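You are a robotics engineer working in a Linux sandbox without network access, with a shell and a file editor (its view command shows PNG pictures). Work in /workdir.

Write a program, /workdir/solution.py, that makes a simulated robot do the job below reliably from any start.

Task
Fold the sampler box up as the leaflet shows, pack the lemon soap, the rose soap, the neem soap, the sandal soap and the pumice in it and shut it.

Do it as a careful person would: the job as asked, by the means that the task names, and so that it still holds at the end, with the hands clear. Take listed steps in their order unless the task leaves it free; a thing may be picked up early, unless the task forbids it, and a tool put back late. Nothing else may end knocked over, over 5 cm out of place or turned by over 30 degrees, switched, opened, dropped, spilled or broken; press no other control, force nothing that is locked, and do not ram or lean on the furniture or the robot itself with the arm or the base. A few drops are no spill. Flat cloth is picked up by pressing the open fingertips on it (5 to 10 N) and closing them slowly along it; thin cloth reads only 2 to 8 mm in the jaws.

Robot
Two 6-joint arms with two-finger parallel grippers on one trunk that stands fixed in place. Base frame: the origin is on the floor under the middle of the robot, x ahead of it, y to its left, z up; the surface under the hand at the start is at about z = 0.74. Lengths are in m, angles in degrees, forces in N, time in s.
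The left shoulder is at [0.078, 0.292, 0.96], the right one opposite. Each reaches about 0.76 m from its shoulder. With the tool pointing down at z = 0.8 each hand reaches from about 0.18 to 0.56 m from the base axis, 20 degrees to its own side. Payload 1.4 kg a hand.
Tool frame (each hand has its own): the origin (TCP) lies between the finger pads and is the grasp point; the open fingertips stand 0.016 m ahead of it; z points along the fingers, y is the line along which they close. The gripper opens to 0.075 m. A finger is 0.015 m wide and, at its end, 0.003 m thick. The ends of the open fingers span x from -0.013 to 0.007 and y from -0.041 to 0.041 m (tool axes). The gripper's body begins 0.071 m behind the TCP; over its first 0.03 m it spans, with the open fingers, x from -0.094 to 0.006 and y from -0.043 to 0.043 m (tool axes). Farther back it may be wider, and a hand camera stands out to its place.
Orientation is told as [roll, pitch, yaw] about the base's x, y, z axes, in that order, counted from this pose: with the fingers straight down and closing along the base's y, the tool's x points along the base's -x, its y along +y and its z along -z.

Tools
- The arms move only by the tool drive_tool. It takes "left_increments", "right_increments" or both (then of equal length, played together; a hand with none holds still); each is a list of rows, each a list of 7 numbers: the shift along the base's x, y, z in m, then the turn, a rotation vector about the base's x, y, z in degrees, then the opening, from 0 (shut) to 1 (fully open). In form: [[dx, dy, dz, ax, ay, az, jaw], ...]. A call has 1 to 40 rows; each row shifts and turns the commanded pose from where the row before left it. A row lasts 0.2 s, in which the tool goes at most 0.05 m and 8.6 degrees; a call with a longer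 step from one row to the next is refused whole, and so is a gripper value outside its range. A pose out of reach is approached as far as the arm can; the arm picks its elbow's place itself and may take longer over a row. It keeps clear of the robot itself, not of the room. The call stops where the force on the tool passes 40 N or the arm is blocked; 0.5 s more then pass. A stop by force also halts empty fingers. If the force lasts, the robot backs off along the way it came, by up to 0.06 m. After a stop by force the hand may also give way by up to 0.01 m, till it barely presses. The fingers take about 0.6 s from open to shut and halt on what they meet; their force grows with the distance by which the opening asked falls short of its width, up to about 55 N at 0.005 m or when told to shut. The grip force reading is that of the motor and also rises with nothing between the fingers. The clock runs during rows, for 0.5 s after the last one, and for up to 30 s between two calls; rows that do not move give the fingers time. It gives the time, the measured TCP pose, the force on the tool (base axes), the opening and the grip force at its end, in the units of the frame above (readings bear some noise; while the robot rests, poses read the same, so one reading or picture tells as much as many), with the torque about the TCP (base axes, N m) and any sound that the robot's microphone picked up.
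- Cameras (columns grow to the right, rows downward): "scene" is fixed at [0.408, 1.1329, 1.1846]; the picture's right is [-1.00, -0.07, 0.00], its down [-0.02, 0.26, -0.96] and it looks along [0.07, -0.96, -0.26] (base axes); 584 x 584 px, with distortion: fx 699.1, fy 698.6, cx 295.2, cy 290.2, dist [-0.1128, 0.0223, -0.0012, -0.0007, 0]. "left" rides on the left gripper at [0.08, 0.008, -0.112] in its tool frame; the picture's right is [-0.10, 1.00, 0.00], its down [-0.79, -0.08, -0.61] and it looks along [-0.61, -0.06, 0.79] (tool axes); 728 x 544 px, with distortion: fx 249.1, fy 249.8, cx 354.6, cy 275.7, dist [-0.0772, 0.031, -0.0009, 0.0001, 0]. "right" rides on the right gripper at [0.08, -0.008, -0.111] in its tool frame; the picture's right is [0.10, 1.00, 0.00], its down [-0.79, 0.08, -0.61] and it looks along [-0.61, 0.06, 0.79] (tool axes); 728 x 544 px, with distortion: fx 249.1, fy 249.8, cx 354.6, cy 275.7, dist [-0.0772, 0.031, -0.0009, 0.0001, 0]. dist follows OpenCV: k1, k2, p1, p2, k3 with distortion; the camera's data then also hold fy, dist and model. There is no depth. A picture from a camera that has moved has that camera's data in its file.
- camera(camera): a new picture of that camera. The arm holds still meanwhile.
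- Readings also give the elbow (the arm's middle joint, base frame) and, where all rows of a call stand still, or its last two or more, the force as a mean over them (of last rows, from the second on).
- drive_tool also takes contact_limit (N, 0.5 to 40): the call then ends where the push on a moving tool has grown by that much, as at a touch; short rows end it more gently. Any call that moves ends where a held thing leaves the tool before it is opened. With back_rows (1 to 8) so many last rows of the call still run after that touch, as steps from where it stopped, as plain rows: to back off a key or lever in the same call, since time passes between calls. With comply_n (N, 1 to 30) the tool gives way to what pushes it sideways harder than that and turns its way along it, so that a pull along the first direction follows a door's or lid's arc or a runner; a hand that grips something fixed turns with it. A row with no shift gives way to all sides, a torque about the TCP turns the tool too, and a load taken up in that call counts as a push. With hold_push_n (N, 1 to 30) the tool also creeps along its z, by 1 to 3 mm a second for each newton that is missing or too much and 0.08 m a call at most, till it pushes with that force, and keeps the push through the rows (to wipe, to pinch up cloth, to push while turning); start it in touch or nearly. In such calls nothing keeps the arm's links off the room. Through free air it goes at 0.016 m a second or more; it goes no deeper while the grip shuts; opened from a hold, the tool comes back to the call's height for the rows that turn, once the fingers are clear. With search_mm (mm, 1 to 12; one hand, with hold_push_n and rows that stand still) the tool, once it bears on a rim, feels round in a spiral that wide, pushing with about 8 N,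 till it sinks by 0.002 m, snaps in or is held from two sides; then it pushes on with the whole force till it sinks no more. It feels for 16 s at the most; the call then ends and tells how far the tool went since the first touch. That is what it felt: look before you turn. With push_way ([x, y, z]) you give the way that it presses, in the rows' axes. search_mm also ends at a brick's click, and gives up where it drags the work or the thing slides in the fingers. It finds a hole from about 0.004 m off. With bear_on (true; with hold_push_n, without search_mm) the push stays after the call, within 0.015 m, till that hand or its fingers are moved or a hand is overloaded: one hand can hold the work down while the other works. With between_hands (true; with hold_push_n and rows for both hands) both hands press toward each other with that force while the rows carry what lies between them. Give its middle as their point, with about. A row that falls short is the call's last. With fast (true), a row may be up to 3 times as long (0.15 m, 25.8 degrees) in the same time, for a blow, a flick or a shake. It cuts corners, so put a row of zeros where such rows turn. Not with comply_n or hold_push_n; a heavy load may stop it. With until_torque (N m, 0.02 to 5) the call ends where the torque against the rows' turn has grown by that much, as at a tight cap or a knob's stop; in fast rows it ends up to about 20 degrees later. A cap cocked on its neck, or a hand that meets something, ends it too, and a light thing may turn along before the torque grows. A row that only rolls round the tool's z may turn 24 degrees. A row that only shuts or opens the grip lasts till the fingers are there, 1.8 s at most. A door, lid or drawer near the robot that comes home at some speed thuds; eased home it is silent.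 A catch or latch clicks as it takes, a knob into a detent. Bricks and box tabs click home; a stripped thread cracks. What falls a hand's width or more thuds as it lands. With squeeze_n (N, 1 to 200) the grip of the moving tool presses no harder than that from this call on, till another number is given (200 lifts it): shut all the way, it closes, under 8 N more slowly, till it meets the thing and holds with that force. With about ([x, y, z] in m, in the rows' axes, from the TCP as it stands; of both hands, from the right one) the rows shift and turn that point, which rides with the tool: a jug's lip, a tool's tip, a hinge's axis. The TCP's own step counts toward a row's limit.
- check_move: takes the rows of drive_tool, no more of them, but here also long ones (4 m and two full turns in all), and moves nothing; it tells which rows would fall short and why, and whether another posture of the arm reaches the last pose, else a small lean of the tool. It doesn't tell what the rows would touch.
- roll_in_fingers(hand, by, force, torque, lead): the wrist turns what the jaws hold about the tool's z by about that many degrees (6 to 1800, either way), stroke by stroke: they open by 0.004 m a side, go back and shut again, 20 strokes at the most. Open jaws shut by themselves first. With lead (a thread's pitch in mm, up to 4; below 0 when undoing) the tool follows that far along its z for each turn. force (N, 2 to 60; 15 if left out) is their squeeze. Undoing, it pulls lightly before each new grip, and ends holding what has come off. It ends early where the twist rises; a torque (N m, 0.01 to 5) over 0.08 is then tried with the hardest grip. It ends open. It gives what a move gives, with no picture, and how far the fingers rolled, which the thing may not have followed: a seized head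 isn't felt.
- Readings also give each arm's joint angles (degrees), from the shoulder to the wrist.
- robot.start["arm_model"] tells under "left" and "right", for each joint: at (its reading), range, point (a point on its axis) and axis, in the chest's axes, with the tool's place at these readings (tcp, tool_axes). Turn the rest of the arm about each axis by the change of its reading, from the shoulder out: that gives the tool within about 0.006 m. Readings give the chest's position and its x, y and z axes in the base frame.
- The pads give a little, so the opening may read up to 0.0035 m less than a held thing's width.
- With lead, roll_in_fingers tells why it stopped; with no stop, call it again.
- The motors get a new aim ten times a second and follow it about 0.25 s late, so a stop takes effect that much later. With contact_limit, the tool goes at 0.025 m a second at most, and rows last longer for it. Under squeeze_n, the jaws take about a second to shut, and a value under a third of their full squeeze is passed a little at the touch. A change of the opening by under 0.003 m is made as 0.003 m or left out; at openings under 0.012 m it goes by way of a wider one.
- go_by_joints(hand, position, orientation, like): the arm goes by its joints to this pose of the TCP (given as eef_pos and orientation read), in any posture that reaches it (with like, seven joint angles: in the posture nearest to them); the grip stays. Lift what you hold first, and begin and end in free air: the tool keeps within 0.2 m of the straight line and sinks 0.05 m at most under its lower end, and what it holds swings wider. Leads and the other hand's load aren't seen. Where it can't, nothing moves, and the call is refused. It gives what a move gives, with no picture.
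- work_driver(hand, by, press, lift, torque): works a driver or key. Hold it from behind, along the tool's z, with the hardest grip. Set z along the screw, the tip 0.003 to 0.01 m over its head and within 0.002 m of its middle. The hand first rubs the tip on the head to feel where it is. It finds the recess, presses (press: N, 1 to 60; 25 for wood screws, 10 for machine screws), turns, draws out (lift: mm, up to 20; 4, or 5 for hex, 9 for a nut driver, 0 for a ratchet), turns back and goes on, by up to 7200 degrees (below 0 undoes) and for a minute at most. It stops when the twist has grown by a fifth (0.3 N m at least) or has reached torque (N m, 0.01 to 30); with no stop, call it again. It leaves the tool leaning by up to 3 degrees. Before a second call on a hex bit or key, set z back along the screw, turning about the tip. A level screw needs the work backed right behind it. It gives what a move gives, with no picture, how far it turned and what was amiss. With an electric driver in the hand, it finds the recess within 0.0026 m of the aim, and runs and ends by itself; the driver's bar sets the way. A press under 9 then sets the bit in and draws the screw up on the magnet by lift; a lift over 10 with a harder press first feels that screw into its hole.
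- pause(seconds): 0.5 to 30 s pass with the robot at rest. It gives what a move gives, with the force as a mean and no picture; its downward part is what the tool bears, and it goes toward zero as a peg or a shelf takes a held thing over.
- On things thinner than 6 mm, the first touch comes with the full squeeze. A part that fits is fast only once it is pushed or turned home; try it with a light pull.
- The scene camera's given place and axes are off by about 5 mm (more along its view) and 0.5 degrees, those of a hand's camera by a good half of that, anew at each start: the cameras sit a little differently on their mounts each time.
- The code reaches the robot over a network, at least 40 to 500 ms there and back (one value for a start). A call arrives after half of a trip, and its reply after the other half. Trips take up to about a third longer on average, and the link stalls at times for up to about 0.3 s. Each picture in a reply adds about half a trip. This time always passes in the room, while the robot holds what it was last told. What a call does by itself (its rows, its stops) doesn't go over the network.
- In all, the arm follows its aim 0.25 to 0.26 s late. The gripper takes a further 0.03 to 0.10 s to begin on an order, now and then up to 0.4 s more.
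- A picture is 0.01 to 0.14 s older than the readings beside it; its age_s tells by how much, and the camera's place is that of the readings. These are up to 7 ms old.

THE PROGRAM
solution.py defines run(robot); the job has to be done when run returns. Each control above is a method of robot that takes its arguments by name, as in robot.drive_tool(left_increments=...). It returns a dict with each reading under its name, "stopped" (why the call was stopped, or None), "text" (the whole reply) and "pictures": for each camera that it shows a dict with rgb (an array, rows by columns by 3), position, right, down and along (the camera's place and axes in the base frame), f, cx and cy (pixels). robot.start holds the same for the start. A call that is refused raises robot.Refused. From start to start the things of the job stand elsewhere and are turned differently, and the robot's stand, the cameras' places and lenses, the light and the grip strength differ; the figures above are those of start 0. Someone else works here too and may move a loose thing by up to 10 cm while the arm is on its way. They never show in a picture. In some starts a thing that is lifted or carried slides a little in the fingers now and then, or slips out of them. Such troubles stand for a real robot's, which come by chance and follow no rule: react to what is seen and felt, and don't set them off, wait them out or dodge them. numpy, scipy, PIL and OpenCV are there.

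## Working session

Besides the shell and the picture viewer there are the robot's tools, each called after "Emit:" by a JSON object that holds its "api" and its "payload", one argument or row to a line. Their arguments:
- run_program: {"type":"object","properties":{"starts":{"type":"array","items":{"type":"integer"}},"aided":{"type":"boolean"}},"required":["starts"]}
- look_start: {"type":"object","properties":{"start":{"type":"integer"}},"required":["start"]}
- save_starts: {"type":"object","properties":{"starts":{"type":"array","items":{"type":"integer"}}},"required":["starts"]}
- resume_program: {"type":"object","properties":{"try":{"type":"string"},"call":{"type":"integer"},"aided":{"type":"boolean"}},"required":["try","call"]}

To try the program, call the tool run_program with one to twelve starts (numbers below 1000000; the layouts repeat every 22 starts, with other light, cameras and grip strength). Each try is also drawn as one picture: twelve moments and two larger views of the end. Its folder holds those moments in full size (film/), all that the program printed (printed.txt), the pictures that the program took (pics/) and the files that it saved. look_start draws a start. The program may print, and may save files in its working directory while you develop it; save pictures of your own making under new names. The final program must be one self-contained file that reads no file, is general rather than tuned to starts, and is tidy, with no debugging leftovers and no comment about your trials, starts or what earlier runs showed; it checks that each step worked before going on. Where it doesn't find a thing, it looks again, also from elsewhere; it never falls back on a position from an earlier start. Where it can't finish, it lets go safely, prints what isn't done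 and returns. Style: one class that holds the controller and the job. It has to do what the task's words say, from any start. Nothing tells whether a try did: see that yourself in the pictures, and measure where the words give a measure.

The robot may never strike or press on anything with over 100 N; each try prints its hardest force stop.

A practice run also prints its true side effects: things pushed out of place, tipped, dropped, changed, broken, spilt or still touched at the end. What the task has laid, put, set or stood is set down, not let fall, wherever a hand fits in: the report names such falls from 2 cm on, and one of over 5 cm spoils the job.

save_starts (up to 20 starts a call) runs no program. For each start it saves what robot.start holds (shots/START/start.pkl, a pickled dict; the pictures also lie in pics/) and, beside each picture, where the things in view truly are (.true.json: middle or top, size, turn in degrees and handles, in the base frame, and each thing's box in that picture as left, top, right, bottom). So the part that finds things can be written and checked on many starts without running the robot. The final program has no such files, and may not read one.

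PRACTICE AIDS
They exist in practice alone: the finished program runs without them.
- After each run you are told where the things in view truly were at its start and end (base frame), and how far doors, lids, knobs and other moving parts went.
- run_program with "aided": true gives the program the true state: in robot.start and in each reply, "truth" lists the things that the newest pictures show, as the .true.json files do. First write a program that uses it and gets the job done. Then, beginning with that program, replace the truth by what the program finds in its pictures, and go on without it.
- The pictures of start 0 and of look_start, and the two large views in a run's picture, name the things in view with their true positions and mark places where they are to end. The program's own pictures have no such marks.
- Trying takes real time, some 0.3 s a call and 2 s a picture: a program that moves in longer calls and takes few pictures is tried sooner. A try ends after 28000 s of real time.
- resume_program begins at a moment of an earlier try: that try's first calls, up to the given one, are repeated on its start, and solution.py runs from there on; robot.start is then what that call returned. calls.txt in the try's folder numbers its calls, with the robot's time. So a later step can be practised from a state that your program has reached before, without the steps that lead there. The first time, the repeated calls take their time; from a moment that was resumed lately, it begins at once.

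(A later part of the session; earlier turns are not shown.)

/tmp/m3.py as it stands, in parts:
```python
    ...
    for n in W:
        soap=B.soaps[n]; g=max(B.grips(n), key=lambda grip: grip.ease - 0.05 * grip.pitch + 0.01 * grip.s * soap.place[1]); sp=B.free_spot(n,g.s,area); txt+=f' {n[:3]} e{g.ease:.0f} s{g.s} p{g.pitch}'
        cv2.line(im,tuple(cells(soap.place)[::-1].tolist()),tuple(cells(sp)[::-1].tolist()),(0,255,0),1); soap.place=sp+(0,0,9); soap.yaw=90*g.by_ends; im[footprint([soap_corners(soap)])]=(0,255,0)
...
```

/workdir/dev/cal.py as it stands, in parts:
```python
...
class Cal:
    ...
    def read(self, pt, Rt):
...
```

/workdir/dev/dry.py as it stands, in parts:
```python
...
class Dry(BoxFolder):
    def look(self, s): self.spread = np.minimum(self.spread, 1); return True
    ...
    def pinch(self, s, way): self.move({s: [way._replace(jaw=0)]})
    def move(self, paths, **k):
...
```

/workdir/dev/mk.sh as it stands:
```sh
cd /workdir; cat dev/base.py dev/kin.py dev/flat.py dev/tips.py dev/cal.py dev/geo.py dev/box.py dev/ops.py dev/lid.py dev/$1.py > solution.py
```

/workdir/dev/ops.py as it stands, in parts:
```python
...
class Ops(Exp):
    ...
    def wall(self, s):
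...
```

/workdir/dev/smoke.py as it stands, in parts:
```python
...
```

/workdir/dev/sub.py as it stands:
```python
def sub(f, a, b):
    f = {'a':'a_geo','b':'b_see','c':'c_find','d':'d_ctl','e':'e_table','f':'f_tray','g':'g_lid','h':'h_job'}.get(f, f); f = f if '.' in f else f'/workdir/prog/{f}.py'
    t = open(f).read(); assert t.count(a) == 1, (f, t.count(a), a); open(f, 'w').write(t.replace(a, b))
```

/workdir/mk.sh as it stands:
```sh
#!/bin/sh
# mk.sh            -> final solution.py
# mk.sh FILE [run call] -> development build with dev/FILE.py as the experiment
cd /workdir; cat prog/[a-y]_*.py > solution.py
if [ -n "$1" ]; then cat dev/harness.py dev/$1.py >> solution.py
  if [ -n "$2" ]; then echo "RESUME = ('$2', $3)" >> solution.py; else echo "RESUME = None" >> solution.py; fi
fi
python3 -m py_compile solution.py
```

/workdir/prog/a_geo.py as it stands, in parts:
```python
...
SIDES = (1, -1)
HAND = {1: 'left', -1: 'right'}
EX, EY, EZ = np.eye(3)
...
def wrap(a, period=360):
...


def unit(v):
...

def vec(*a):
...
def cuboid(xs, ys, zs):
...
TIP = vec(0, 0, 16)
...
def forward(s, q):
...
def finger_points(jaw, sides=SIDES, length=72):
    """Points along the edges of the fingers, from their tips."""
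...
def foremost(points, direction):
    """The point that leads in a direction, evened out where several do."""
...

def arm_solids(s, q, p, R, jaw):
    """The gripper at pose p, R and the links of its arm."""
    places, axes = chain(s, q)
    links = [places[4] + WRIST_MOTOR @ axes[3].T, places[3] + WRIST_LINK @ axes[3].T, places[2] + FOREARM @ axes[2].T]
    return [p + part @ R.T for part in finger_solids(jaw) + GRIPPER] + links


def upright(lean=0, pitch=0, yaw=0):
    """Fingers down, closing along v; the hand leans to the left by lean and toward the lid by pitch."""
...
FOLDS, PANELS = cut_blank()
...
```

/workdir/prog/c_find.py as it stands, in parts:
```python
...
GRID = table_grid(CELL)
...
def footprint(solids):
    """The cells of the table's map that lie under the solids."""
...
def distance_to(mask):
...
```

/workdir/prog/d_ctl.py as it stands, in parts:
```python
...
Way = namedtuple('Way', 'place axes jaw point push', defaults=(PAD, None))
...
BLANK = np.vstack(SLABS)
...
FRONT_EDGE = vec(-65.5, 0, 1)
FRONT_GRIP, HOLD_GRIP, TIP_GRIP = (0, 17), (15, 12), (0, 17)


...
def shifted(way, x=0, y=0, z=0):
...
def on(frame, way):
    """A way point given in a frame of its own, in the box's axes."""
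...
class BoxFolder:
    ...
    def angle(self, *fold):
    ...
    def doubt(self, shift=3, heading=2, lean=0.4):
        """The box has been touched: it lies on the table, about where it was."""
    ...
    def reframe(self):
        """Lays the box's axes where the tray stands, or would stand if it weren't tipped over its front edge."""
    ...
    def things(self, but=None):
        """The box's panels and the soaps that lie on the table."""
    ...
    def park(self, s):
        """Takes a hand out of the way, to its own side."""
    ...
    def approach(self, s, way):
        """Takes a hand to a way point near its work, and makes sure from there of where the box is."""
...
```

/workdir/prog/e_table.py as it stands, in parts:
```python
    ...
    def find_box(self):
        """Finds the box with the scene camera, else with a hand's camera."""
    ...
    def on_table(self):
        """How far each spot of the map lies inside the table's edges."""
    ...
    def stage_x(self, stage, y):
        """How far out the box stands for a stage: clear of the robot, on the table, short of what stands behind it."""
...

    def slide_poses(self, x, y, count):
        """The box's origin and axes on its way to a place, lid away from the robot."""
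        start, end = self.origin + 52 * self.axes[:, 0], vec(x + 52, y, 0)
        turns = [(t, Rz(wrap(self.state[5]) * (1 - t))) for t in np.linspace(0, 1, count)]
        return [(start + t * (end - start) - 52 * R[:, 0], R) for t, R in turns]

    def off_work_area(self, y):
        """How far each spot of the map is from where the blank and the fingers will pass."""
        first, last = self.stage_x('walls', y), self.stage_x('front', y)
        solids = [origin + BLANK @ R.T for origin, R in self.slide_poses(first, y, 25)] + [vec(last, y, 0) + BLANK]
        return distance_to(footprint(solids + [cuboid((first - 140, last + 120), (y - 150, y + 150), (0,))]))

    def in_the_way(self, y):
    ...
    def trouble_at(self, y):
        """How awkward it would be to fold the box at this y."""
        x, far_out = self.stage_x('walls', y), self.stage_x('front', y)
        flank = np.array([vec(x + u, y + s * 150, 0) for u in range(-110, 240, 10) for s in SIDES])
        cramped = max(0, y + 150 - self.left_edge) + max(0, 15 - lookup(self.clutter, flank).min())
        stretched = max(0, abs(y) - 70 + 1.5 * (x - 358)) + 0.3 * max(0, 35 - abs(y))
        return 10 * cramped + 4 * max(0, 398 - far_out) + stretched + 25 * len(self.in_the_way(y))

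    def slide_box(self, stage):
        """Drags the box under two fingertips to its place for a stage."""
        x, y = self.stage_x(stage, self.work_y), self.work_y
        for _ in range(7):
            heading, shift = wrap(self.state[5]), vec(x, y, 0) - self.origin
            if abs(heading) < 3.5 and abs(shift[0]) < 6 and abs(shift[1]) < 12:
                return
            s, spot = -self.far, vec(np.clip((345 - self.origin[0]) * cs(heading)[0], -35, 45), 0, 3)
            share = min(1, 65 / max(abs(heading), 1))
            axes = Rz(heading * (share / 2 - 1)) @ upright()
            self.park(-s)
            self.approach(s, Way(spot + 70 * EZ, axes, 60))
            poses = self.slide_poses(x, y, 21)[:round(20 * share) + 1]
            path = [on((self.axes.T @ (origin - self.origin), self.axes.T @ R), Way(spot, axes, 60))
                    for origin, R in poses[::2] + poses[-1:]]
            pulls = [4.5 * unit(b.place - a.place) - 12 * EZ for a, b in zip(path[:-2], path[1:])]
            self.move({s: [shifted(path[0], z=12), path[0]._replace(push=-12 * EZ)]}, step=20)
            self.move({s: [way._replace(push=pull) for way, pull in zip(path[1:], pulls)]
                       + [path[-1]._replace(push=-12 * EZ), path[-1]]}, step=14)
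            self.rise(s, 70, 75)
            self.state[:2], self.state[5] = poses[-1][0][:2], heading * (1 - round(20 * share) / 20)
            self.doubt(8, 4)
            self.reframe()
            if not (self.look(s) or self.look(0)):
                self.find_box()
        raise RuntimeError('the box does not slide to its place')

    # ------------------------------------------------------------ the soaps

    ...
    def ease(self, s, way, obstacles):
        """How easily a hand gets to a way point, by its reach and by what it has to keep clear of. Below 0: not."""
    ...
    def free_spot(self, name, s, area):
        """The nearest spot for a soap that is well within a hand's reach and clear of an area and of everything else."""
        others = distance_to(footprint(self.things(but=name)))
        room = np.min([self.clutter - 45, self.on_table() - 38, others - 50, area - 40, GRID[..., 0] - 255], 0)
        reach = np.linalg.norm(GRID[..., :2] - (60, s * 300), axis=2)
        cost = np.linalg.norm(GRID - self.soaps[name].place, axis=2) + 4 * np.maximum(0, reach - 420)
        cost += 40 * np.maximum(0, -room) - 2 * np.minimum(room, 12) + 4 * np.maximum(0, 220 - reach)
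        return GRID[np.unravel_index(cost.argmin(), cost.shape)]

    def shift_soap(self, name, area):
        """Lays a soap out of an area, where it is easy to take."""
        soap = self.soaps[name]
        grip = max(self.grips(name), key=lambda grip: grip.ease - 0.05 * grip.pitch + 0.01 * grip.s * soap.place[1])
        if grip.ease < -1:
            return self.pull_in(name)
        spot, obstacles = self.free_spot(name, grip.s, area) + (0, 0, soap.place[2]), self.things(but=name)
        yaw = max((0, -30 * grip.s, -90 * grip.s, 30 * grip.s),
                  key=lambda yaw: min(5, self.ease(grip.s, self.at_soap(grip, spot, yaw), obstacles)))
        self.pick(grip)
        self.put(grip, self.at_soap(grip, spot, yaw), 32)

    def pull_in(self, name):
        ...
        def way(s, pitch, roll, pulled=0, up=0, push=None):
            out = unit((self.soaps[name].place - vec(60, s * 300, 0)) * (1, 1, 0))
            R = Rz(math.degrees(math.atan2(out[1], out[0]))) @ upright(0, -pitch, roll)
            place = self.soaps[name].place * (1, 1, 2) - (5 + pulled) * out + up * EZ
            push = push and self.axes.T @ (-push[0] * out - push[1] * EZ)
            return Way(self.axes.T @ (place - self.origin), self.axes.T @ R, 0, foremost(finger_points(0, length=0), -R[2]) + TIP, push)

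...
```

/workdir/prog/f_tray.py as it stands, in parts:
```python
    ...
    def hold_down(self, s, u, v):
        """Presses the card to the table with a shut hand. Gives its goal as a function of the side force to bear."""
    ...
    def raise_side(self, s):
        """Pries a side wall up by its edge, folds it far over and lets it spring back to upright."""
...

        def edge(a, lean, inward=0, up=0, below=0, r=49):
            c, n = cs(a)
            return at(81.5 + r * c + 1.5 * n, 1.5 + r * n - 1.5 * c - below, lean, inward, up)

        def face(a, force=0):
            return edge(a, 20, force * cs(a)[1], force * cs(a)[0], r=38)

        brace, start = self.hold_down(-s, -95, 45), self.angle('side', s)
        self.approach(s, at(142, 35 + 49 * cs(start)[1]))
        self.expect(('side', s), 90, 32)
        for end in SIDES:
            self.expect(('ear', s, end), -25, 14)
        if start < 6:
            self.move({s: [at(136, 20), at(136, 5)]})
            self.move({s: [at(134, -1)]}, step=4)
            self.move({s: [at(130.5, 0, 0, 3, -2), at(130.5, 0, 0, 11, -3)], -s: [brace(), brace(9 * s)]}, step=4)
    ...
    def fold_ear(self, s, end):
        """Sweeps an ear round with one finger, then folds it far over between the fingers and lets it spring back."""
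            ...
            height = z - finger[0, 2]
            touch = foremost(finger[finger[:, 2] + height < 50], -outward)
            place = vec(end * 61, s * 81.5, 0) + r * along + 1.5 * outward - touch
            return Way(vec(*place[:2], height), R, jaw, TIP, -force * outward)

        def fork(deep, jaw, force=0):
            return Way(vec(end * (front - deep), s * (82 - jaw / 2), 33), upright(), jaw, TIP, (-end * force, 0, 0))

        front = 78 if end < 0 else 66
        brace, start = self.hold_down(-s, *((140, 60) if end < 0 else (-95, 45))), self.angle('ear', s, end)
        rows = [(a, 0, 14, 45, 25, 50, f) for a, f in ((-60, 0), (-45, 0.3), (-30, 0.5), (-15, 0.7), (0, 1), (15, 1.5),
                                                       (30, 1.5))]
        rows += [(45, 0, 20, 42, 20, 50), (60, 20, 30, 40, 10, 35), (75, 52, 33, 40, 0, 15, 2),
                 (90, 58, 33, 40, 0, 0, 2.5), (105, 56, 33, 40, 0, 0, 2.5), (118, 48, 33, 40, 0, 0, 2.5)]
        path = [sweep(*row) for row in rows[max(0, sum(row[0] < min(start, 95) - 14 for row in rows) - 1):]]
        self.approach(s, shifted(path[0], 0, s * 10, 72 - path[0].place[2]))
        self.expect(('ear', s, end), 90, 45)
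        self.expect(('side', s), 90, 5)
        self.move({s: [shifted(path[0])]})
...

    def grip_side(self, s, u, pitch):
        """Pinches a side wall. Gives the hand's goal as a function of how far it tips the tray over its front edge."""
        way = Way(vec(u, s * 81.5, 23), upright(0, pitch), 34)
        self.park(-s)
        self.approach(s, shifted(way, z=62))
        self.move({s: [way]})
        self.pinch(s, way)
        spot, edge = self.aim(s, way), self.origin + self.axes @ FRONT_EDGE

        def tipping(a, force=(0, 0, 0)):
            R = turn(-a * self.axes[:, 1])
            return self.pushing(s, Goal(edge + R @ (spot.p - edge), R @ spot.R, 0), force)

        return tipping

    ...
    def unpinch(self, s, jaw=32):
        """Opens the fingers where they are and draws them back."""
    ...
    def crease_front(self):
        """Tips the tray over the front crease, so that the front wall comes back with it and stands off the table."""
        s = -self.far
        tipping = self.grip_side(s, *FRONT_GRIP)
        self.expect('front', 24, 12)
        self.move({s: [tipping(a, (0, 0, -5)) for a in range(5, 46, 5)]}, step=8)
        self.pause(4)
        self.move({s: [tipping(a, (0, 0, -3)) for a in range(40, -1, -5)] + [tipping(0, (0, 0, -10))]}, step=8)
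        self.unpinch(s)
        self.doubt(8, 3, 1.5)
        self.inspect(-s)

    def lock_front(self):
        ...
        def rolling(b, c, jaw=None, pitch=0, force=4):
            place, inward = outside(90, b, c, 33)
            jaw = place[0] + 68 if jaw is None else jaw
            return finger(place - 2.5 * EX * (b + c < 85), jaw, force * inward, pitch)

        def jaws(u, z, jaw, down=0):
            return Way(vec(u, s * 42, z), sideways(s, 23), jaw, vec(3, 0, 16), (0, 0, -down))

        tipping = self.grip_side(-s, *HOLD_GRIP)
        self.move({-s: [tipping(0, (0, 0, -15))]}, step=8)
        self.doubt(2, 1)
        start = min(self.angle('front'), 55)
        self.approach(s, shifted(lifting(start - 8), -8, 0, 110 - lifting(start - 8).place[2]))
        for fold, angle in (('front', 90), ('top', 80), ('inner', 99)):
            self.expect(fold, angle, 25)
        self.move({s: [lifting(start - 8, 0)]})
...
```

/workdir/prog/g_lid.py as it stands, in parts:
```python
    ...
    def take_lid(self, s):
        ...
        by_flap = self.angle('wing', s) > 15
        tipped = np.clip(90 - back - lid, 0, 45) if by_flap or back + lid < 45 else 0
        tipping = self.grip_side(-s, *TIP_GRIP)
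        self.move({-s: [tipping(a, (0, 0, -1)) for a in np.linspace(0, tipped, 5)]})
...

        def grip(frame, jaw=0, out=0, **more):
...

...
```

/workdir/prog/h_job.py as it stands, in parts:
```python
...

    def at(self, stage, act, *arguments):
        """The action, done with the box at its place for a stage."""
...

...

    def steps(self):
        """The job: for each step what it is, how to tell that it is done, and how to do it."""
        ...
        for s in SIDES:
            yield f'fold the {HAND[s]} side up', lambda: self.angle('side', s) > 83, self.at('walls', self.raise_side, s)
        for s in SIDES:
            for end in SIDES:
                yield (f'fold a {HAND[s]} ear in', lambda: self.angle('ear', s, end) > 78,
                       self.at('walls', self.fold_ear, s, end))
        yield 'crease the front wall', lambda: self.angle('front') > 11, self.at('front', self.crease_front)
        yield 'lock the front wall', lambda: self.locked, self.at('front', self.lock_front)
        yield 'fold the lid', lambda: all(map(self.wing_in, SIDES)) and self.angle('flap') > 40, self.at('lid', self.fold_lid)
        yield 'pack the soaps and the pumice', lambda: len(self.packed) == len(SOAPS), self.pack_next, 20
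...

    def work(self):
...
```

View /workdir/v/a.png

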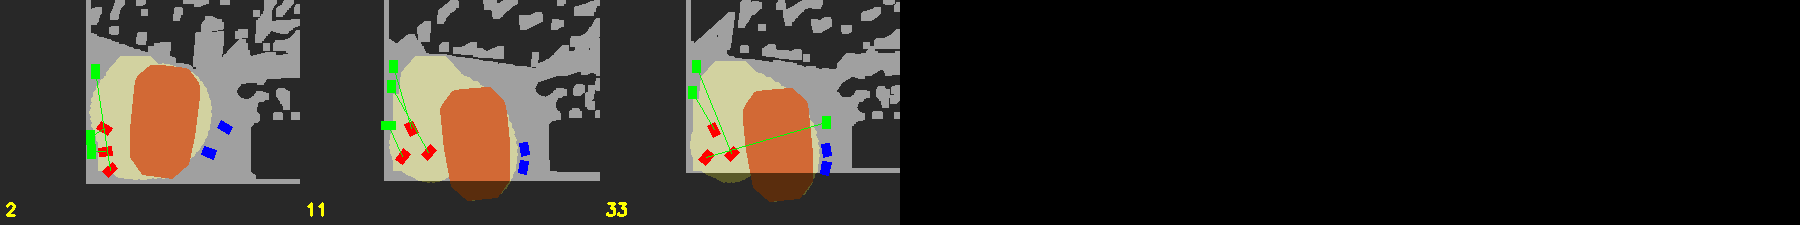

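```bash
cd /workdir && python3 - <<'E'
exec(open('dev/sub.py').read())
t=open('prog/e_table.py').read()
a=t.index("    def slide_box(self, stage):"); b=t.index("    # ------------------------------------------------------------ the soaps")
t=t[:a]+'''    def drag_blank(self):
        """Slides the flat blank toward its place under a fingertip of each hand, and turns it by up to 60 degrees."""
        def carried(way):
            return [on((self.axes.T @ (origin - self.origin), self.axes.T @ R), way)._replace(axes=way.axes)
                    for origin, R in poses]

        share = min(1, 60 / max(abs(wrap(self.state[5])), 1))
        poses = self.slide_poses(self.stage_x('walls', self.work_y), self.work_y, np.linspace(0, share, 9))
        across, obstacles, paths = poses[4][1].T @ EY, self.things()[len(PANELS):], {}
        for s in SIDES:
            postures = [self.axes.T @ upright(s * lean, -pitch) for lean in (20, 30, 40) for pitch in (0, 15, 28)]
            options = [carried(Way(s * 100 * across + 3 * EZ, R, 0, lowest_tip(R))) for R in postures]
            paths[s] = max(options, key=lambda path: min(5, *(self.ease(s, way, obstacles) for way in path[::8])))
        self.park(-1)
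        for s in SIDES:
            self.approach(s, shifted(paths[s][0], z=70))
        ahead = {s: unit(path[-1].place - path[-2].place) for s, path in paths.items()}
        self.move({s: [shifted(path[0], z=9)] for s, path in paths.items()})
        self.move({s: [path[0]._replace(push=-6 * EZ)] for s, path in paths.items()}, step=3)
        self.move({s: [way._replace(push=2.5 * ahead[s] - 6 * EZ) for way in path[3:] + [shifted(path[-1], *9 * ahead[s])]]
                   for s, path in paths.items()}, step=12)
        self.move({s: [path[-1]._replace(push=-6 * EZ), path[-1], shifted(path[-1], z=70)] for s, path in paths.items()})
        self.state[:2], self.state[5] = poses[-1][0][:2], wrap(self.state[5]) * (1 - share)
        self.doubt(10, 5)
        self.reframe()

    def place_blank(self):
        """Brings the blank to where its side walls are folded."""
        for _ in range(7):
            shift = np.abs(self.origin[:2] - (self.stage_x('walls', self.work_y), self.work_y))
            if abs(wrap(self.state[5])) < 6 and shift[0] < 13 and shift[1] < 20:
                return
            s = max(SIDES, key=lambda s: self.angle('side', s))
            if self.angle('side', s) > 55:
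                self.grip_side(s, 'walls', 0, 5)
                self.unpinch(s)
            else:
                self.drag_blank()
            if not (self.look(s) or self.look(0)):
                self.find_box()
        raise RuntimeError('the box does not slide to its place')

'''+t[b:]
open('prog/e_table.py','w').write(t)
sub('e','''    def slide_poses(self, x, y, count):
        """The box's origin and axes on its way to a place, lid away from the robot."""''','''    def slide_poses(self, x, y, shares):
        """The box's origin and axes at these shares of its way to a place, lid away from the robot."""''')
sub('e',"for t in np.linspace(0, 1, count)]","for t in shares]")
sub('e',"""        solids = [origin + BLANK @ R.T for origin, R in self.slide_poses(first, y, 25)] + [vec(last, y, 0) + BLANK]
        return distance_to(footprint(solids + [cuboid((first - 140, last + 120), (y - 150, y + 150), (0,))]))""",
"""        solids = [origin + BLANK @ R.T for origin, R in self.slide_poses(first, y, np.linspace(0, 1, 25))]
        solids += [vec(last, y, 0) + BLANK, cuboid((first - 140, last + 120), (y - 150, y + 150), (0,))]
        return distance_to(footprint(solids))""")
sub('e',"""        return 10 * cramped + 4 * max(0, 398 - far_out) + stretched + 25 * len(self.in_the_way(y))""",
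"""        trouble, area = 10 * cramped + 4 * max(0, 398 - far_out) + stretched, self.off_work_area(y)
        for name in self.in_the_way(y):
            spot, cost = self.free_spot(name, 1 if self.soaps[name].place[1] > y else -1, area)
            area = np.minimum(area, np.linalg.norm(GRID - spot, axis=2) - 25)
            trouble += 20 + 0.15 * cost
        return trouble""")
sub('e','''        """The nearest spot for a soap that is well within a hand's reach and clear of an area and of everything else."""''',
'''        """The nearest spot for a soap that a hand reaches well, clear of an area and of all else; and its cost."""''')
sub('e',"room = np.min([self.clutter - 45, self.on_table() - 38, others - 50, area - 40, GRID[..., 0] - 255], 0)","room = np.min([self.clutter - 45, 3 * (self.on_table() - 36), others - 50, area - 38, GRID[..., 0] - 255], 0)")
sub('e',"return GRID[np.unravel_index(cost.argmin(), cost.shape)]","return GRID[np.unravel_index(cost.argmin(), cost.shape)], cost.min()")
sub('e',"self.free_spot(name, grip.s, area) + (0, 0","self.free_spot(name, grip.s, area)[0] + (0, 0")
sub('e',"self.axes.T @ R, 0, foremost(finger_points(0, length=0), -R[2]) + TIP, push)","self.axes.T @ R, 0, lowest_tip(R), push)")
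sub('a','''def arm_solids(s, q''','''def lowest_tip(R):
    """The point of the shut fingertips that meets a level top first."""
    return TIP + foremost(finger_points(0, length=0), -R[2])


def arm_solids(s, q''')
sub('f','''    def grip_side(self, s, u, pitch):
        """Pinches a side wall. Gives the hand's goal as a function of how far it tips the tray over its front edge."""''',
'''    def grip_side(self, s, stage, u, pitch):
        """Takes the box by a side wall to its place for a stage. Gives the hand's goal for tipping it forward."""''')
sub('f','''        self.pinch(s, way)
        spot, edge''','''        self.pinch(s, way)
        self.state[:2], self.state[5] = (self.stage_x(stage, self.work_y), self.work_y), 0
        self.doubt(2, 1)
        self.reframe()
        self.move({s: [way._replace(jaw=0)]}, step=12, swing=4)
        spot, edge''')
sub('f',"self.grip_side(s, *FRONT_GRIP)","self.grip_side(s, 'front', 0, 17)")
sub('f',"self.grip_side(-s, *HOLD_GRIP)","self.grip_side(-s, 'front', 15, 12)")
sub('g',"self.grip_side(-s, *TIP_GRIP)","self.grip_side(-s, 'lid', 0, 17)")
sub('d',"FRONT_GRIP, HOLD_GRIP, TIP_GRIP = (0, 17), (15, 12), (0, 17)\n","")
t=open('prog/h_job.py').read()
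a=t.index("    def at(self, stage"); b=t.index("    def steps(self)")
t=t[:a]+t[b:]
t=t.replace("self.at('walls', self.raise_side, s)","lambda: self.raise_side(s)").replace("""                yield (f'fold a {HAND[s]} ear in', lambda: self.angle('ear', s, end) > 78,
                       self.at('walls', self.fold_ear, s, end))""","""                yield f'fold a {HAND[s]} ear in', lambda: self.angle('ear', s, end) > 78, lambda: self.fold_ear(s, end)""")
t=t.replace("self.at('front', self.crease_front)","self.crease_front").replace("self.at('front', self.lock_front)","self.lock_front").replace("self.at('lid', self.fold_lid)","self.fold_lid")
open('prog/h_job.py','w').write(t.lstrip('\n'))
sub('f',"        brace, start = self.hold_down(-s, -95, 45)","        self.place_blank()\n        brace, start = self.hold_down(-s, -95, 45)")
sub('f',"        front = 78 if end < 0 else 66\n","        front = 78 if end < 0 else 66\n        self.place_blank()\n")
E
sed -i 's/B.free_spot(n,g.s,area);/B.free_spot(n,g.s,area)[0];/' /tmp/m3.py; python3 /tmp/m3.py 0 1 2 3 4 5 6 7 8 9 10 11 12 13 14 15 16 17 18 19 20 21 33 46
```

```text
0 near 260 left 358 y -15.0 [367, 398, 378] cost 6  san e9 s-1 p5 | left over [] | hard [] 1s
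1 near 214 left 299 y -25.0 [358, 398, 378] cost 3  | left over [] | hard [] 1s
2 near 164 left 255 y -35.0 [358, 388, 378] cost 40  lem e9 s1 p5 ros e9 s-1 p5 san e9 s-1 p5 pum e9 s1 p5 | left over [] | hard [] 2s
3 near 260 left 237 y -55.0 [367, 398, 378] cost 0  | left over [] | hard ['san'] 1s
4 near 263 left 396 y 55.0 [370, 398, 376] cost 3  | left over [] | hard [] 1s
5 near 163 left 303 y -35.0 [358, 380, 378] cost 72  | left over [] | hard [] 1s
6 near 160 left 238 y -75.0 [358, 398, 378] cost 5  | left over [] | hard [] 1s
7 near 216 left 259 y -55.0 [358, 398, 378] cost 0  | left over [] | hard [] 1s
8 near 258 left 348 y 35.0 [365, 398, 378] cost 0  | left over [] | hard [] 1s
9 near 215 left 344 y 35.0 [358, 398, 378] cost 0  san e9 s-1 p5 | left over [] | hard [] 1s
10 near 211 left 351 y 25.0 [358, 398, 378] cost 3  | left over [] | hard [] 1s
11 near 172 left 262 y -45.0 [358, 380, 378] cost 72  lem e9 s1 p5 ros e9 s-1 p5 san e4 s-1 p32 pum e9 s1 p5 | left over [] | hard [] 2s
12 near 262 left 306 y -45.0 [369, 398, 378] cost 0  | left over [] | hard [] 1s
13 near 209 left 394 y 35.0 [358, 398, 378] cost 0  | left over [] | hard [] 1s
14 near 256 left 189 y -95.0 [363, 398, 378] cost 32  nee e9 s1 p32 | left over [] | hard ['lem'] 1s
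15 near 163 left 239 y -95.0 [358, 398, 378] cost 25  san e9 s-1 p5 | left over [] | hard [] 1s
16 near 217 left 205 y -95.0 [358, 398, 378] cost 25  lem e9 s1 p14 pum e9 s1 p5 | left over [] | hard [] 2s
17 near 260 left 351 y 45.0 [367, 398, 378] cost 0  | left over [] | hard [] 1s
18 near 175 left 254 y -75.0 [358, 398, 378] cost 11  | left over [] | hard [] 1s
19 near 215 left 395 y 35.0 [358, 398, 378] cost 0  | left over [] | hard [] 1s
20 near 165 left 243 y -85.0 [352, 378, 368] cost 86  | left over [] | hard [] 1s
21 near 316 left 197 y -35.0 [385, 418, 392] cost 6  lem e9 s1 p5 nee e9 s1 p14 pum e5 s1 p32 | left over [] | hard [] 2s
33 near 204 left 253 y -65.0 [358, 378, 372] cost 80  lem e9 s1 p5 ros e5 s-1 p5 san e4 s-1 p32 pum e9 s1 p5 | left over [] | hard [] 2s
46 near 164 left 251 y -85.0 [358, 378, 368] cost 95  ros e9 s-1 p5 san e9 s-1 p5 pum e9 s1 p5 | left over [] | hard [] 2s
```

View /workdir/v/a.png

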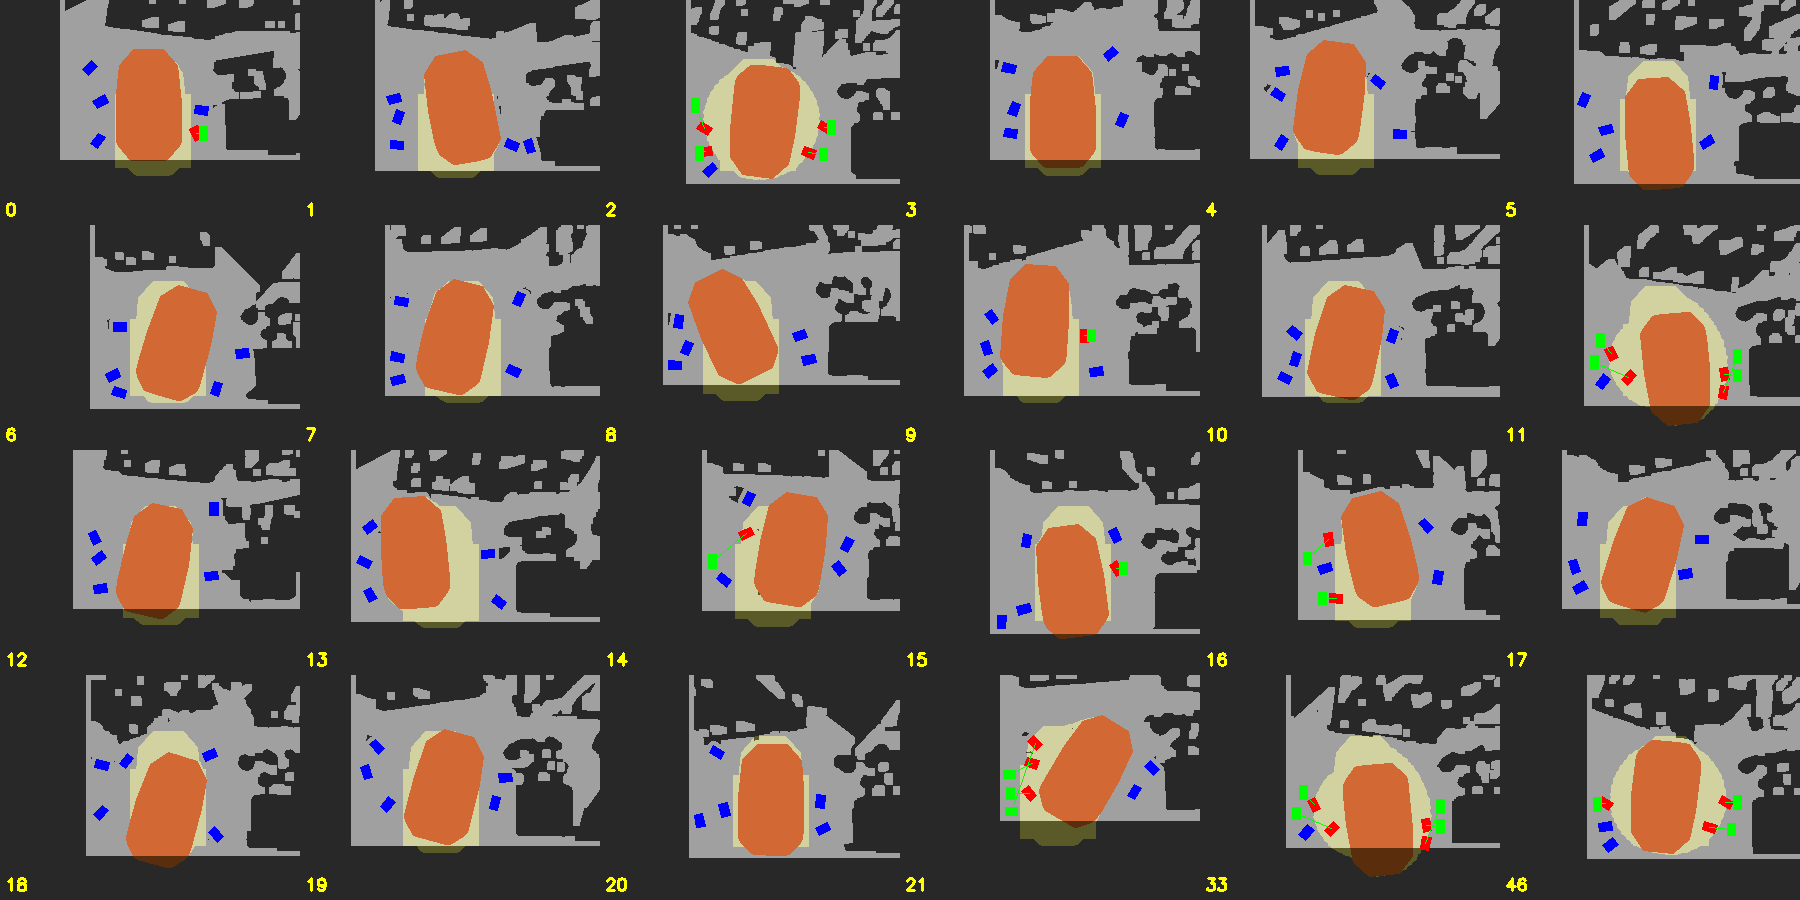

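```bash
cd /workdir && cat > dev/x2.py <<'E'
def experiment(D):
    D.work()
experiment.tries = 2
E
sh mk.sh x2 && timeout 900 python3 dev/smoke.py 7 | tail -3; grep -c . /tmp/smoke/log.txt; grep -m8 drag_blank /tmp/smoke/log.txt | cut -c1-160; grep EXC -A12 /tmp/smoke/log.txt
```

```text
Trouble while trying to fold the left side up: the box does not slide to its place
Trouble while trying to fold the left side up: the box does not slide to its place
Not done: I could not fold the left side up, nor what comes after that.
183
#28 t0 approach:2<drag_blank:15 l@-11,98,73 w3.0 F-0,0,0  
#29 t0 approach:4<drag_blank:15 LOOK left ok 181/191 s1 0.1s 
#30 t0 approach:2<drag_blank:15 r@11,-98,73 w3.0 F-1,1,0  
#31 t0 approach:4<drag_blank:15 LOOK right ok 164/179 s4 0.1s 
#32 t0 drag_blank:17<place_blank:11 l@-11,98,12 w3.0 F-0,0,0 r@11,-98,12 w3.0 F-1,1,0  
#33 t0 drag_blank:18<place_blank:11 l@-12,104,-2 w3.0 F-0,0,0 r@13,-102,-1 w3.0 F-1,1,0  
#34 t0 drag_blank:19<place_blank:11 l@-65,36,-0 w3.0 F-0,0,0 r@15,-164,-2 w3.0 F-1,1,0  
#35 t0 drag_blank:21<place_blank:11 l@-53,42,73 w3.0 F-0,0,0 r@13,-145,73 w3.0 F-1,1,0  
```

Emit:
{"api": "run_program", "payload": {
  "starts": [7,10,2,21],
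  "aided": true
}}

```text
start 7: the program ran to its end; ended at 190 s after 100 calls; force stops 0; side effects: none; picture: runs/075_start7/film.png
truly, at the start (base frame, m): sampler box middle [0.395, -0.022, 0.741], turned -103.0 degrees; lemon soap middle [0.366, 0.201, 0.749], turned -100.0 degrees; sampler box inside top [0.397, -0.022, 0.743], turned -103.0 degrees; rose soap middle [0.594, -0.285, 0.749], turned -19.0 degrees; neem soap middle [0.275, 0.199, 0.749], turned -76.0 degrees; sandal soap middle [0.308, -0.264, 0.749], turned -116.0 degrees; pumice middle [0.59, 0.183, 0.749], turned -101.0 degrees; sampler box right front ear middle [0.283, -0.104, 0.741], turned to -0.0 degrees (shut 90.0, open 0.0); sampler box right side middle [0.371, -0.125, 0.741], turned to -0.0 degrees (shut 90.0, open 0.0); sampler box left front ear middle [0.332, 0.102, 0.741], turned to -0.0 degrees (shut 90.0, open 0.0); sampler box front wall middle [0.308, -0.001, 0.741], turned to -0.0 degrees (shut 90.0, open 0.0); sampler box left side middle [0.42, 0.082, 0.741], turned to -0.0 degrees (shut 90.0, open 0.0); sampler box wall top middle [0.281, 0.005, 0.741], turned to -0.0 degrees (shut 90.0, open 0.0); sampler box inner wall middle [0.254, 0.012, 0.741], turned to 0.0 degrees (shut 90.0, open 0.0); sampler box right back ear middle [0.457, -0.145, 0.741], turned to 0.0 degrees (shut 90.0, open 0.0); sampler box back wall middle [0.482, -0.042, 0.741], turned to -0.0 degrees (shut 90.0, open 0.0)
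truly, at the end (base frame, m): sampler box middle [0.352, -0.069, 0.742], turned -91.0 degrees; lemon soap middle [0.366, 0.201, 0.749], turned -100.0 degrees; sampler box inside top [0.354, -0.069, 0.743], turned -91.0 degrees; rose soap middle [0.594, -0.285, 0.749], turned -19.0 degrees; neem soap middle [0.275, 0.199, 0.749], turned -76.0 degrees; sandal soap middle [0.308, -0.264, 0.749], turned -116.0 degrees; pumice middle [0.59, 0.183, 0.749], turned -101.0 degrees; sampler box right front ear middle [0.259, -0.173, 0.742], turned to 0.1 degrees (shut 90.0, open 0.0); red tray middle [0.352, -0.53, 0.754], turned -90.0 degrees; sampler box right side middle [0.35, -0.175, 0.742], turned to 0.0 degrees (shut 90.0, open 0.0); sampler box left front ear middle [0.264, 0.039, 0.742], turned to 0.1 degrees (shut 90.0, open 0.0); sampler box left side middle [0.354, 0.037, 0.742], turned to 0.0 degrees (shut 90.0, open 0.0); sampler box right back ear middle [0.439, -0.177, 0.742], turned to 0.0 degrees (shut 90.0, open 0.0); bristle head middle [0.515, -0.475, 0.758], turned -90.0 degrees; sampler box left back ear middle [0.443, 0.035, 0.742], turned to 0.1 degrees (shut 90.0, open 0.0); sampler box front wall middle [0.263, -0.067, 0.741], turned to 0.0 degrees (shut 90.0, open 0.0)
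truly, parts that move: sampler box right front ear turns from 90 (shut) to 0 (open) degrees: -0 at the start, -0 to 0.1 on the way, 0.1 at the end; sampler box right side turns from 90 (shut) to 0 (open) degrees: -0 at the start, -0 to 0.6 on the way, 0 at the end; sampler box left front ear turns from 90 (shut) to 0 (open) degrees: -0 at the start, -0 to 0.1 on the way, 0.1 at the end; sampler box front wall turns from 90 (shut) to 0 (open) degrees: -0 at the start, -0 to -0 on the way, 0 at the end; sampler box left side turns from 90 (shut) to 0 (open) degrees: -0 at the start, -0 to 0.3 on the way, 0 at the end; sampler box wall top turns from 90 (shut) to 0 (open) degrees: -0 at the start, -0 to 0.4 on the way, 0.4 at the end; sampler box inner wall turns from 90 (shut) to 0 (open) degrees: 0 at the start, 0 to 0 on the way, -0 at the end; sampler box right back ear turns from 90 (shut) to 0 (open) degrees: 0 at the start, 0 to 0 on the way, 0 at the end
Trouble while trying to fold the left side up: the finger slid off the edge
Trouble while trying to fold the right side up: the fingers missed the card
Trouble while trying to fold the right side up: the finger slid off the edge
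Not done: I could not fold the right side up, nor what comes after that.

start 10: the program ran to its end; ended at 244 s after 140 calls; force stops 0; side effects: none; picture: runs/075_start10/film.png
truly, at the start (base frame, m): sampler box middle [0.379, 0.016, 0.741], turned -103.0 degrees; lemon soap middle [0.287, 0.25, 0.749], turned 61.0 degrees; sampler box inside top [0.381, 0.015, 0.743], turned -103.0 degrees; rose soap middle [0.273, -0.173, 0.749], turned -158.0 degrees; neem soap middle [0.361, 0.209, 0.749], turned -17.0 degrees; sandal soap middle [0.453, -0.177, 0.749], turned 165.0 degrees; pumice middle [0.465, 0.211, 0.749], turned -132.0 degrees; sampler box right side middle [0.356, -0.088, 0.741], turned to -0.0 degrees (shut 90.0, open 0.0); sampler box right front ear middle [0.268, -0.068, 0.741], turned to -0.0 degrees (shut 90.0, open 0.0); sampler box left front ear middle [0.314, 0.139, 0.741], turned to -0.0 degrees (shut 90.0, open 0.0); sampler box left side middle [0.402, 0.119, 0.741], turned to -0.0 degrees (shut 90.0, open 0.0); sampler box right back ear middle [0.442, -0.107, 0.741], turned to 0.0 degrees (shut 90.0, open 0.0); sampler box front wall middle [0.292, 0.035, 0.741], turned to -0.0 degrees (shut 90.0, open 0.0); sampler box wall top middle [0.265, 0.041, 0.741], turned to -0.0 degrees (shut 90.0, open 0.0); sampler box inner wall middle [0.238, 0.047, 0.741], turned to -0.0 degrees (shut 90.0, open 0.0); sampler box back wall middle [0.466, -0.004, 0.741], turned to -0.0 degrees (shut 90.0, open 0.0)
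truly, at the end (base frame, m): sampler box middle [0.352, 0.024, 0.742], turned -95.0 degrees; lemon soap middle [0.287, 0.25, 0.749], turned 61.0 degrees; sampler box inside top [0.354, 0.024, 0.743], turned -95.0 degrees; rose soap middle [0.273, -0.173, 0.749], turned -158.0 degrees; neem soap middle [0.361, 0.209, 0.749], turned -17.0 degrees; sandal soap middle [0.453, -0.177, 0.749], turned 165.0 degrees; pumice middle [0.465, 0.211, 0.749], turned -132.0 degrees; red tray middle [0.352, -0.43, 0.754], turned -90.0 degrees; sampler box left front ear middle [0.271, 0.138, 0.742], turned to 0.1 degrees (shut 90.0, open 0.0); sampler box right front ear middle [0.253, -0.074, 0.742], turned to 0.3 degrees (shut 90.0, open 0.0); sampler box right side middle [0.343, -0.082, 0.742], turned to 0.0 degrees (shut 90.0, open 0.0); sampler box left side middle [0.362, 0.13, 0.742], turned to 0.0 degrees (shut 90.0, open 0.0); sampler box right back ear middle [0.431, -0.089, 0.742], turned to 0.0 degrees (shut 90.0, open 0.0); bristle head middle [0.515, -0.375, 0.758], turned -90.0 degrees; sampler box left back ear middle [0.45, 0.122, 0.742], turned to 0.0 degrees (shut 90.0, open 0.0); sampler box wall top middle [0.235, 0.034, 0.742], turned to 0.5 degrees (shut 90.0, open 0.0)
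truly, parts that move: sampler box right side turns from 90 (shut) to 0 (open) degrees: -0 at the start, -0 to -0 on the way, 0 at the end; sampler box right front ear turns from 90 (shut) to 0 (open) degrees: -0 at the start, -0 to 0.3 on the way, 0.3 at the end; sampler box left front ear turns from 90 (shut) to 0 (open) degrees: -0 at the start, -0 to 0.1 on the way, 0.1 at the end; sampler box left side turns from 90 (shut) to 0 (open) degrees: -0 at the start, -0 to -0 on the way, 0 at the end; sampler box right back ear turns from 90 (shut) to 0 (open) degrees: 0 at the start, 0 to 0 on the way, 0 at the end; sampler box front wall turns from 90 (shut) to 0 (open) degrees: -0 at the start, -0 to -0 on the way, 0 at the end; sampler box wall top turns from 90 (shut) to 0 (open) degrees: -0 at the start, -0 to 0.5 on the way, 0.5 at the end; sampler box inner wall turns from 90 (shut) to 0 (open) degrees: -0 at the start, -0 to -0 on the way, -0 at the end
Trouble while trying to fold the left side up: the finger slid off the edge
Trouble while trying to fold the right side up: the fingers missed the card
Trouble while trying to fold the right side up: the finger slid off the edge
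Not done: I could not fold the right side up, nor what comes after that.

start 2: the program ran to its end; ended at 405 s after 232 calls; force stops 0; side effects: none; picture: runs/075_start2/film.png
truly, at the start (base frame, m): sampler box middle [0.464, -0.068, 0.741], turned 84.0 degrees; lemon soap middle [0.292, 0.175, 0.749], turned -82.0 degrees; sampler box inside top [0.462, -0.067, 0.743], turned 84.0 degrees; rose soap middle [0.388, -0.307, 0.749], turned 58.0 degrees; neem soap middle [0.218, 0.152, 0.749], turned 132.0 degrees; sandal soap middle [0.287, -0.242, 0.749], turned -108.0 degrees; pumice middle [0.385, 0.175, 0.749], turned 57.0 degrees; sampler box right lid wing middle [0.299, 0.047, 0.741], turned to 0.0 degrees (shut 90.0, open 0.0); sampler box right back ear middle [0.388, 0.048, 0.741], turned to 0.0 degrees (shut 90.0, open 0.0); sampler box lid middle [0.292, -0.048, 0.741], turned to -0.0 degrees (shut 90.0, open 0.0); sampler box back wall middle [0.375, -0.058, 0.741], turned to -0.0 degrees (shut 90.0, open 0.0); sampler box left lid wing middle [0.278, -0.143, 0.741], turned to 0.0 degrees (shut 90.0, open 0.0); sampler box right side middle [0.476, 0.038, 0.741], turned to -0.0 degrees (shut 90.0, open 0.0); sampler box lid flap middle [0.213, -0.04, 0.741], turned to 0.0 degrees (shut 90.0, open 0.0); sampler box left back ear middle [0.364, -0.163, 0.741], turned to 0.0 degrees (shut 90.0, open 0.0); sampler box left side middle [0.452, -0.173, 0.741], turned to -0.0 degrees (shut 90.0, open 0.0)
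truly, at the end (base frame, m): sampler box middle [0.363, -0.079, 0.742], turned -88.0 degrees; lemon soap middle [0.292, 0.175, 0.749], turned -82.0 degrees; sampler box inside top [0.365, -0.079, 0.743], turned -88.0 degrees; rose soap middle [0.402, -0.348, 0.749], turned 0.0 degrees; neem soap middle [0.218, 0.152, 0.749], turned 132.0 degrees; sandal soap middle [0.314, -0.337, 0.749], turned 180.0 degrees; pumice middle [0.383, 0.208, 0.749], turned 0.0 degrees; red tray middle [0.302, -0.53, 0.754], turned -90.0 degrees; sampler box right front ear middle [0.276, -0.188, 0.743], turned to 1.0 degrees (shut 90.0, open 0.0); sampler box left front ear middle [0.27, 0.024, 0.742], turned to 0.1 degrees (shut 90.0, open 0.0); sampler box right side middle [0.366, -0.185, 0.742], turned to 1.3 degrees (shut 90.0, open 0.0); bristle head middle [0.465, -0.475, 0.758], turned -90.0 degrees; sampler box left side middle [0.36, 0.027, 0.742], turned to 0.0 degrees (shut 90.0, open 0.0); sampler box left back ear middle [0.449, 0.029, 0.742], turned to 0.0 degrees (shut 90.0, open 0.0); drain grid middle [0.535, -0.395, 0.748], turned -90.0 degrees; sampler box right back ear middle [0.455, -0.183, 0.742], turned to 0.1 degrees (shut 90.0, open 0.0)
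truly, parts that move: sampler box right lid wing turns from 90 (shut) to 0 (open) degrees: 0 at the start, 0 to 0 on the way, 0 at the end; sampler box right back ear turns from 90 (shut) to 0 (open) degrees: 0 at the start, 0 to 0.1 on the way, 0.1 at the end; sampler box lid turns from 90 (shut) to 0 (open) degrees: -0 at the start, -0 to -0 on the way, -0 at the end; sampler box back wall turns from 90 (shut) to 0 (open) degrees: -0 at the start, -0.3 to -0 on the way, -0.1 at the end; sampler box left lid wing turns from 90 (shut) to 0 (open) degrees: 0 at the start, 0 to 0 on the way, 0 at the end; sampler box right side turns from 90 (shut) to 0 (open) degrees: -0 at the start, -0 to 1.3 on the way, 1.3 at the end; sampler box lid flap turns from 90 (shut) to 0 (open) degrees: 0 at the start, 0 to 0 on the way, -0 at the end; sampler box left back ear turns from 90 (shut) to 0 (open) degrees: 0 at the start, 0 to 0 on the way, 0 at the end
Trouble while trying to make room: the sandal soap has been moved
Trouble while trying to fold the left side up: the box does not slide to its place
Trouble while trying to fold the left side up: the finger slid off the edge
Trouble while trying to fold the right side up: the finger slid off the edge
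Trouble while trying to fold a left ear in: the box is not to be seen
Trouble while trying to fold a left ear in: the box is not to be seen
Not done: I could not fold a left ear in, nor what comes after that.

start 21: the program ran to its end; ended at 218 s after 125 calls; force stops 1, the hardest at 48 N; side effects: none; picture: runs/075_start21/film.png
truly, at the start (base frame, m): sampler box middle [0.466, -0.124, 0.741], turned -121.0 degrees; lemon soap middle [0.419, 0.082, 0.749], turned 40.0 degrees; sampler box inside top [0.467, -0.125, 0.743], turned -121.0 degrees; rose soap middle [0.522, -0.41, 0.749], turned 44.0 degrees; neem soap middle [0.542, 0.071, 0.749], turned 70.0 degrees; sandal soap middle [0.424, -0.34, 0.749], turned -32.0 degrees; pumice middle [0.62, 0.054, 0.749], turned 37.0 degrees; sampler box right side middle [0.411, -0.215, 0.741], turned to -0.0 degrees (shut 90.0, open 0.0); sampler box right front ear middle [0.334, -0.168, 0.741], turned to -0.0 degrees (shut 90.0, open 0.0); sampler box inner wall middle [0.342, -0.049, 0.741], turned to -0.0 degrees (shut 90.0, open 0.0); sampler box right back ear middle [0.487, -0.261, 0.741], turned to 0.0 degrees (shut 90.0, open 0.0); sampler box left front ear middle [0.443, 0.014, 0.741], turned to -0.0 degrees (shut 90.0, open 0.0); sampler box wall top middle [0.366, -0.063, 0.741], turned to -0.0 degrees (shut 90.0, open 0.0); sampler box front wall middle [0.389, -0.078, 0.741], turned to -0.0 degrees (shut 90.0, open 0.0); sampler box back wall middle [0.542, -0.17, 0.741], turned to -0.0 degrees (shut 90.0, open 0.0); sampler box right lid wing middle [0.567, -0.297, 0.741], turned to 0.0 degrees (shut 90.0, open 0.0)
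truly, at the end (base frame, m): sampler box middle [0.384, -0.032, 0.742], turned -91.0 degrees; lemon soap middle [0.423, 0.157, 0.749], turned 0.0 degrees; sampler box inside top [0.386, -0.032, 0.743], turned -91.0 degrees; rose soap middle [0.522, -0.41, 0.749], turned 44.0 degrees; neem soap middle [0.499, 0.161, 0.749], turned 90.0 degrees; sandal soap middle [0.424, -0.34, 0.749], turned -32.0 degrees; pumice middle [0.35, 0.153, 0.749], turned -1.0 degrees; sampler box left front ear middle [0.296, 0.076, 0.742], turned to 0.1 degrees (shut 90.0, open 0.0); sampler box right front ear middle [0.292, -0.136, 0.742], turned to 0.1 degrees (shut 90.0, open 0.0); sampler box left side middle [0.386, 0.075, 0.742], turned to 0.0 degrees (shut 90.0, open 0.0); sampler box right side middle [0.382, -0.138, 0.742], turned to 0.0 degrees (shut 90.0, open 0.0); sampler box left back ear middle [0.475, 0.073, 0.742], turned to 0.1 degrees (shut 90.0, open 0.0); sampler box right back ear middle [0.471, -0.139, 0.742], turned to 0.1 degrees (shut 90.0, open 0.0); sampler box wall top middle [0.267, -0.029, 0.742], turned to -0.0 degrees (shut 90.0, open 0.0); sampler box front wall middle [0.295, -0.03, 0.742], turned to 0.2 degrees (shut 90.0, open 0.0); sampler box inner wall middle [0.239, -0.029, 0.742], turned to -0.0 degrees (shut 90.0, open 0.0)
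truly, parts that move: sampler box right side turns from 90 (shut) to 0 (open) degrees: -0 at the start, -0 to -0 on the way, 0 at the end; sampler box right front ear turns from 90 (shut) to 0 (open) degrees: -0 at the start, -0 to 0.1 on the way, 0.1 at the end; sampler box inner wall turns from 90 (shut) to 0 (open) degrees: -0 at the start, -0 to -0 on the way, -0 at the end; sampler box right back ear turns from 90 (shut) to 0 (open) degrees: 0 at the start, 0 to 0.1 on the way, 0.1 at the end; sampler box left front ear turns from 90 (shut) to 0 (open) degrees: -0 at the start, -0 to 0.1 on the way, 0.1 at the end; sampler box wall top turns from 90 (shut) to 0 (open) degrees: -0 at the start, -0 to -0 on the way, -0 at the end; sampler box front wall turns from 90 (shut) to 0 (open) degrees: -0 at the start, -0.1 to 0.2 on the way, 0.2 at the end; sampler box back wall turns from 90 (shut) to 0 (open) degrees: -0 at the start, -0.2 to -0 on the way, -0.1 at the end
Trouble while trying to make room: a hand could not reach its place
Trouble while trying to fold the left side up: the finger slid off the edge
Trouble while trying to fold the left side up: stopped in row 3 (right hand): the force on the tool passed its limit at 48 N (the readings are from after the stop); the commanded pose is now the measured one
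Not done: I could not fold the left side up, nor what comes after that.
```

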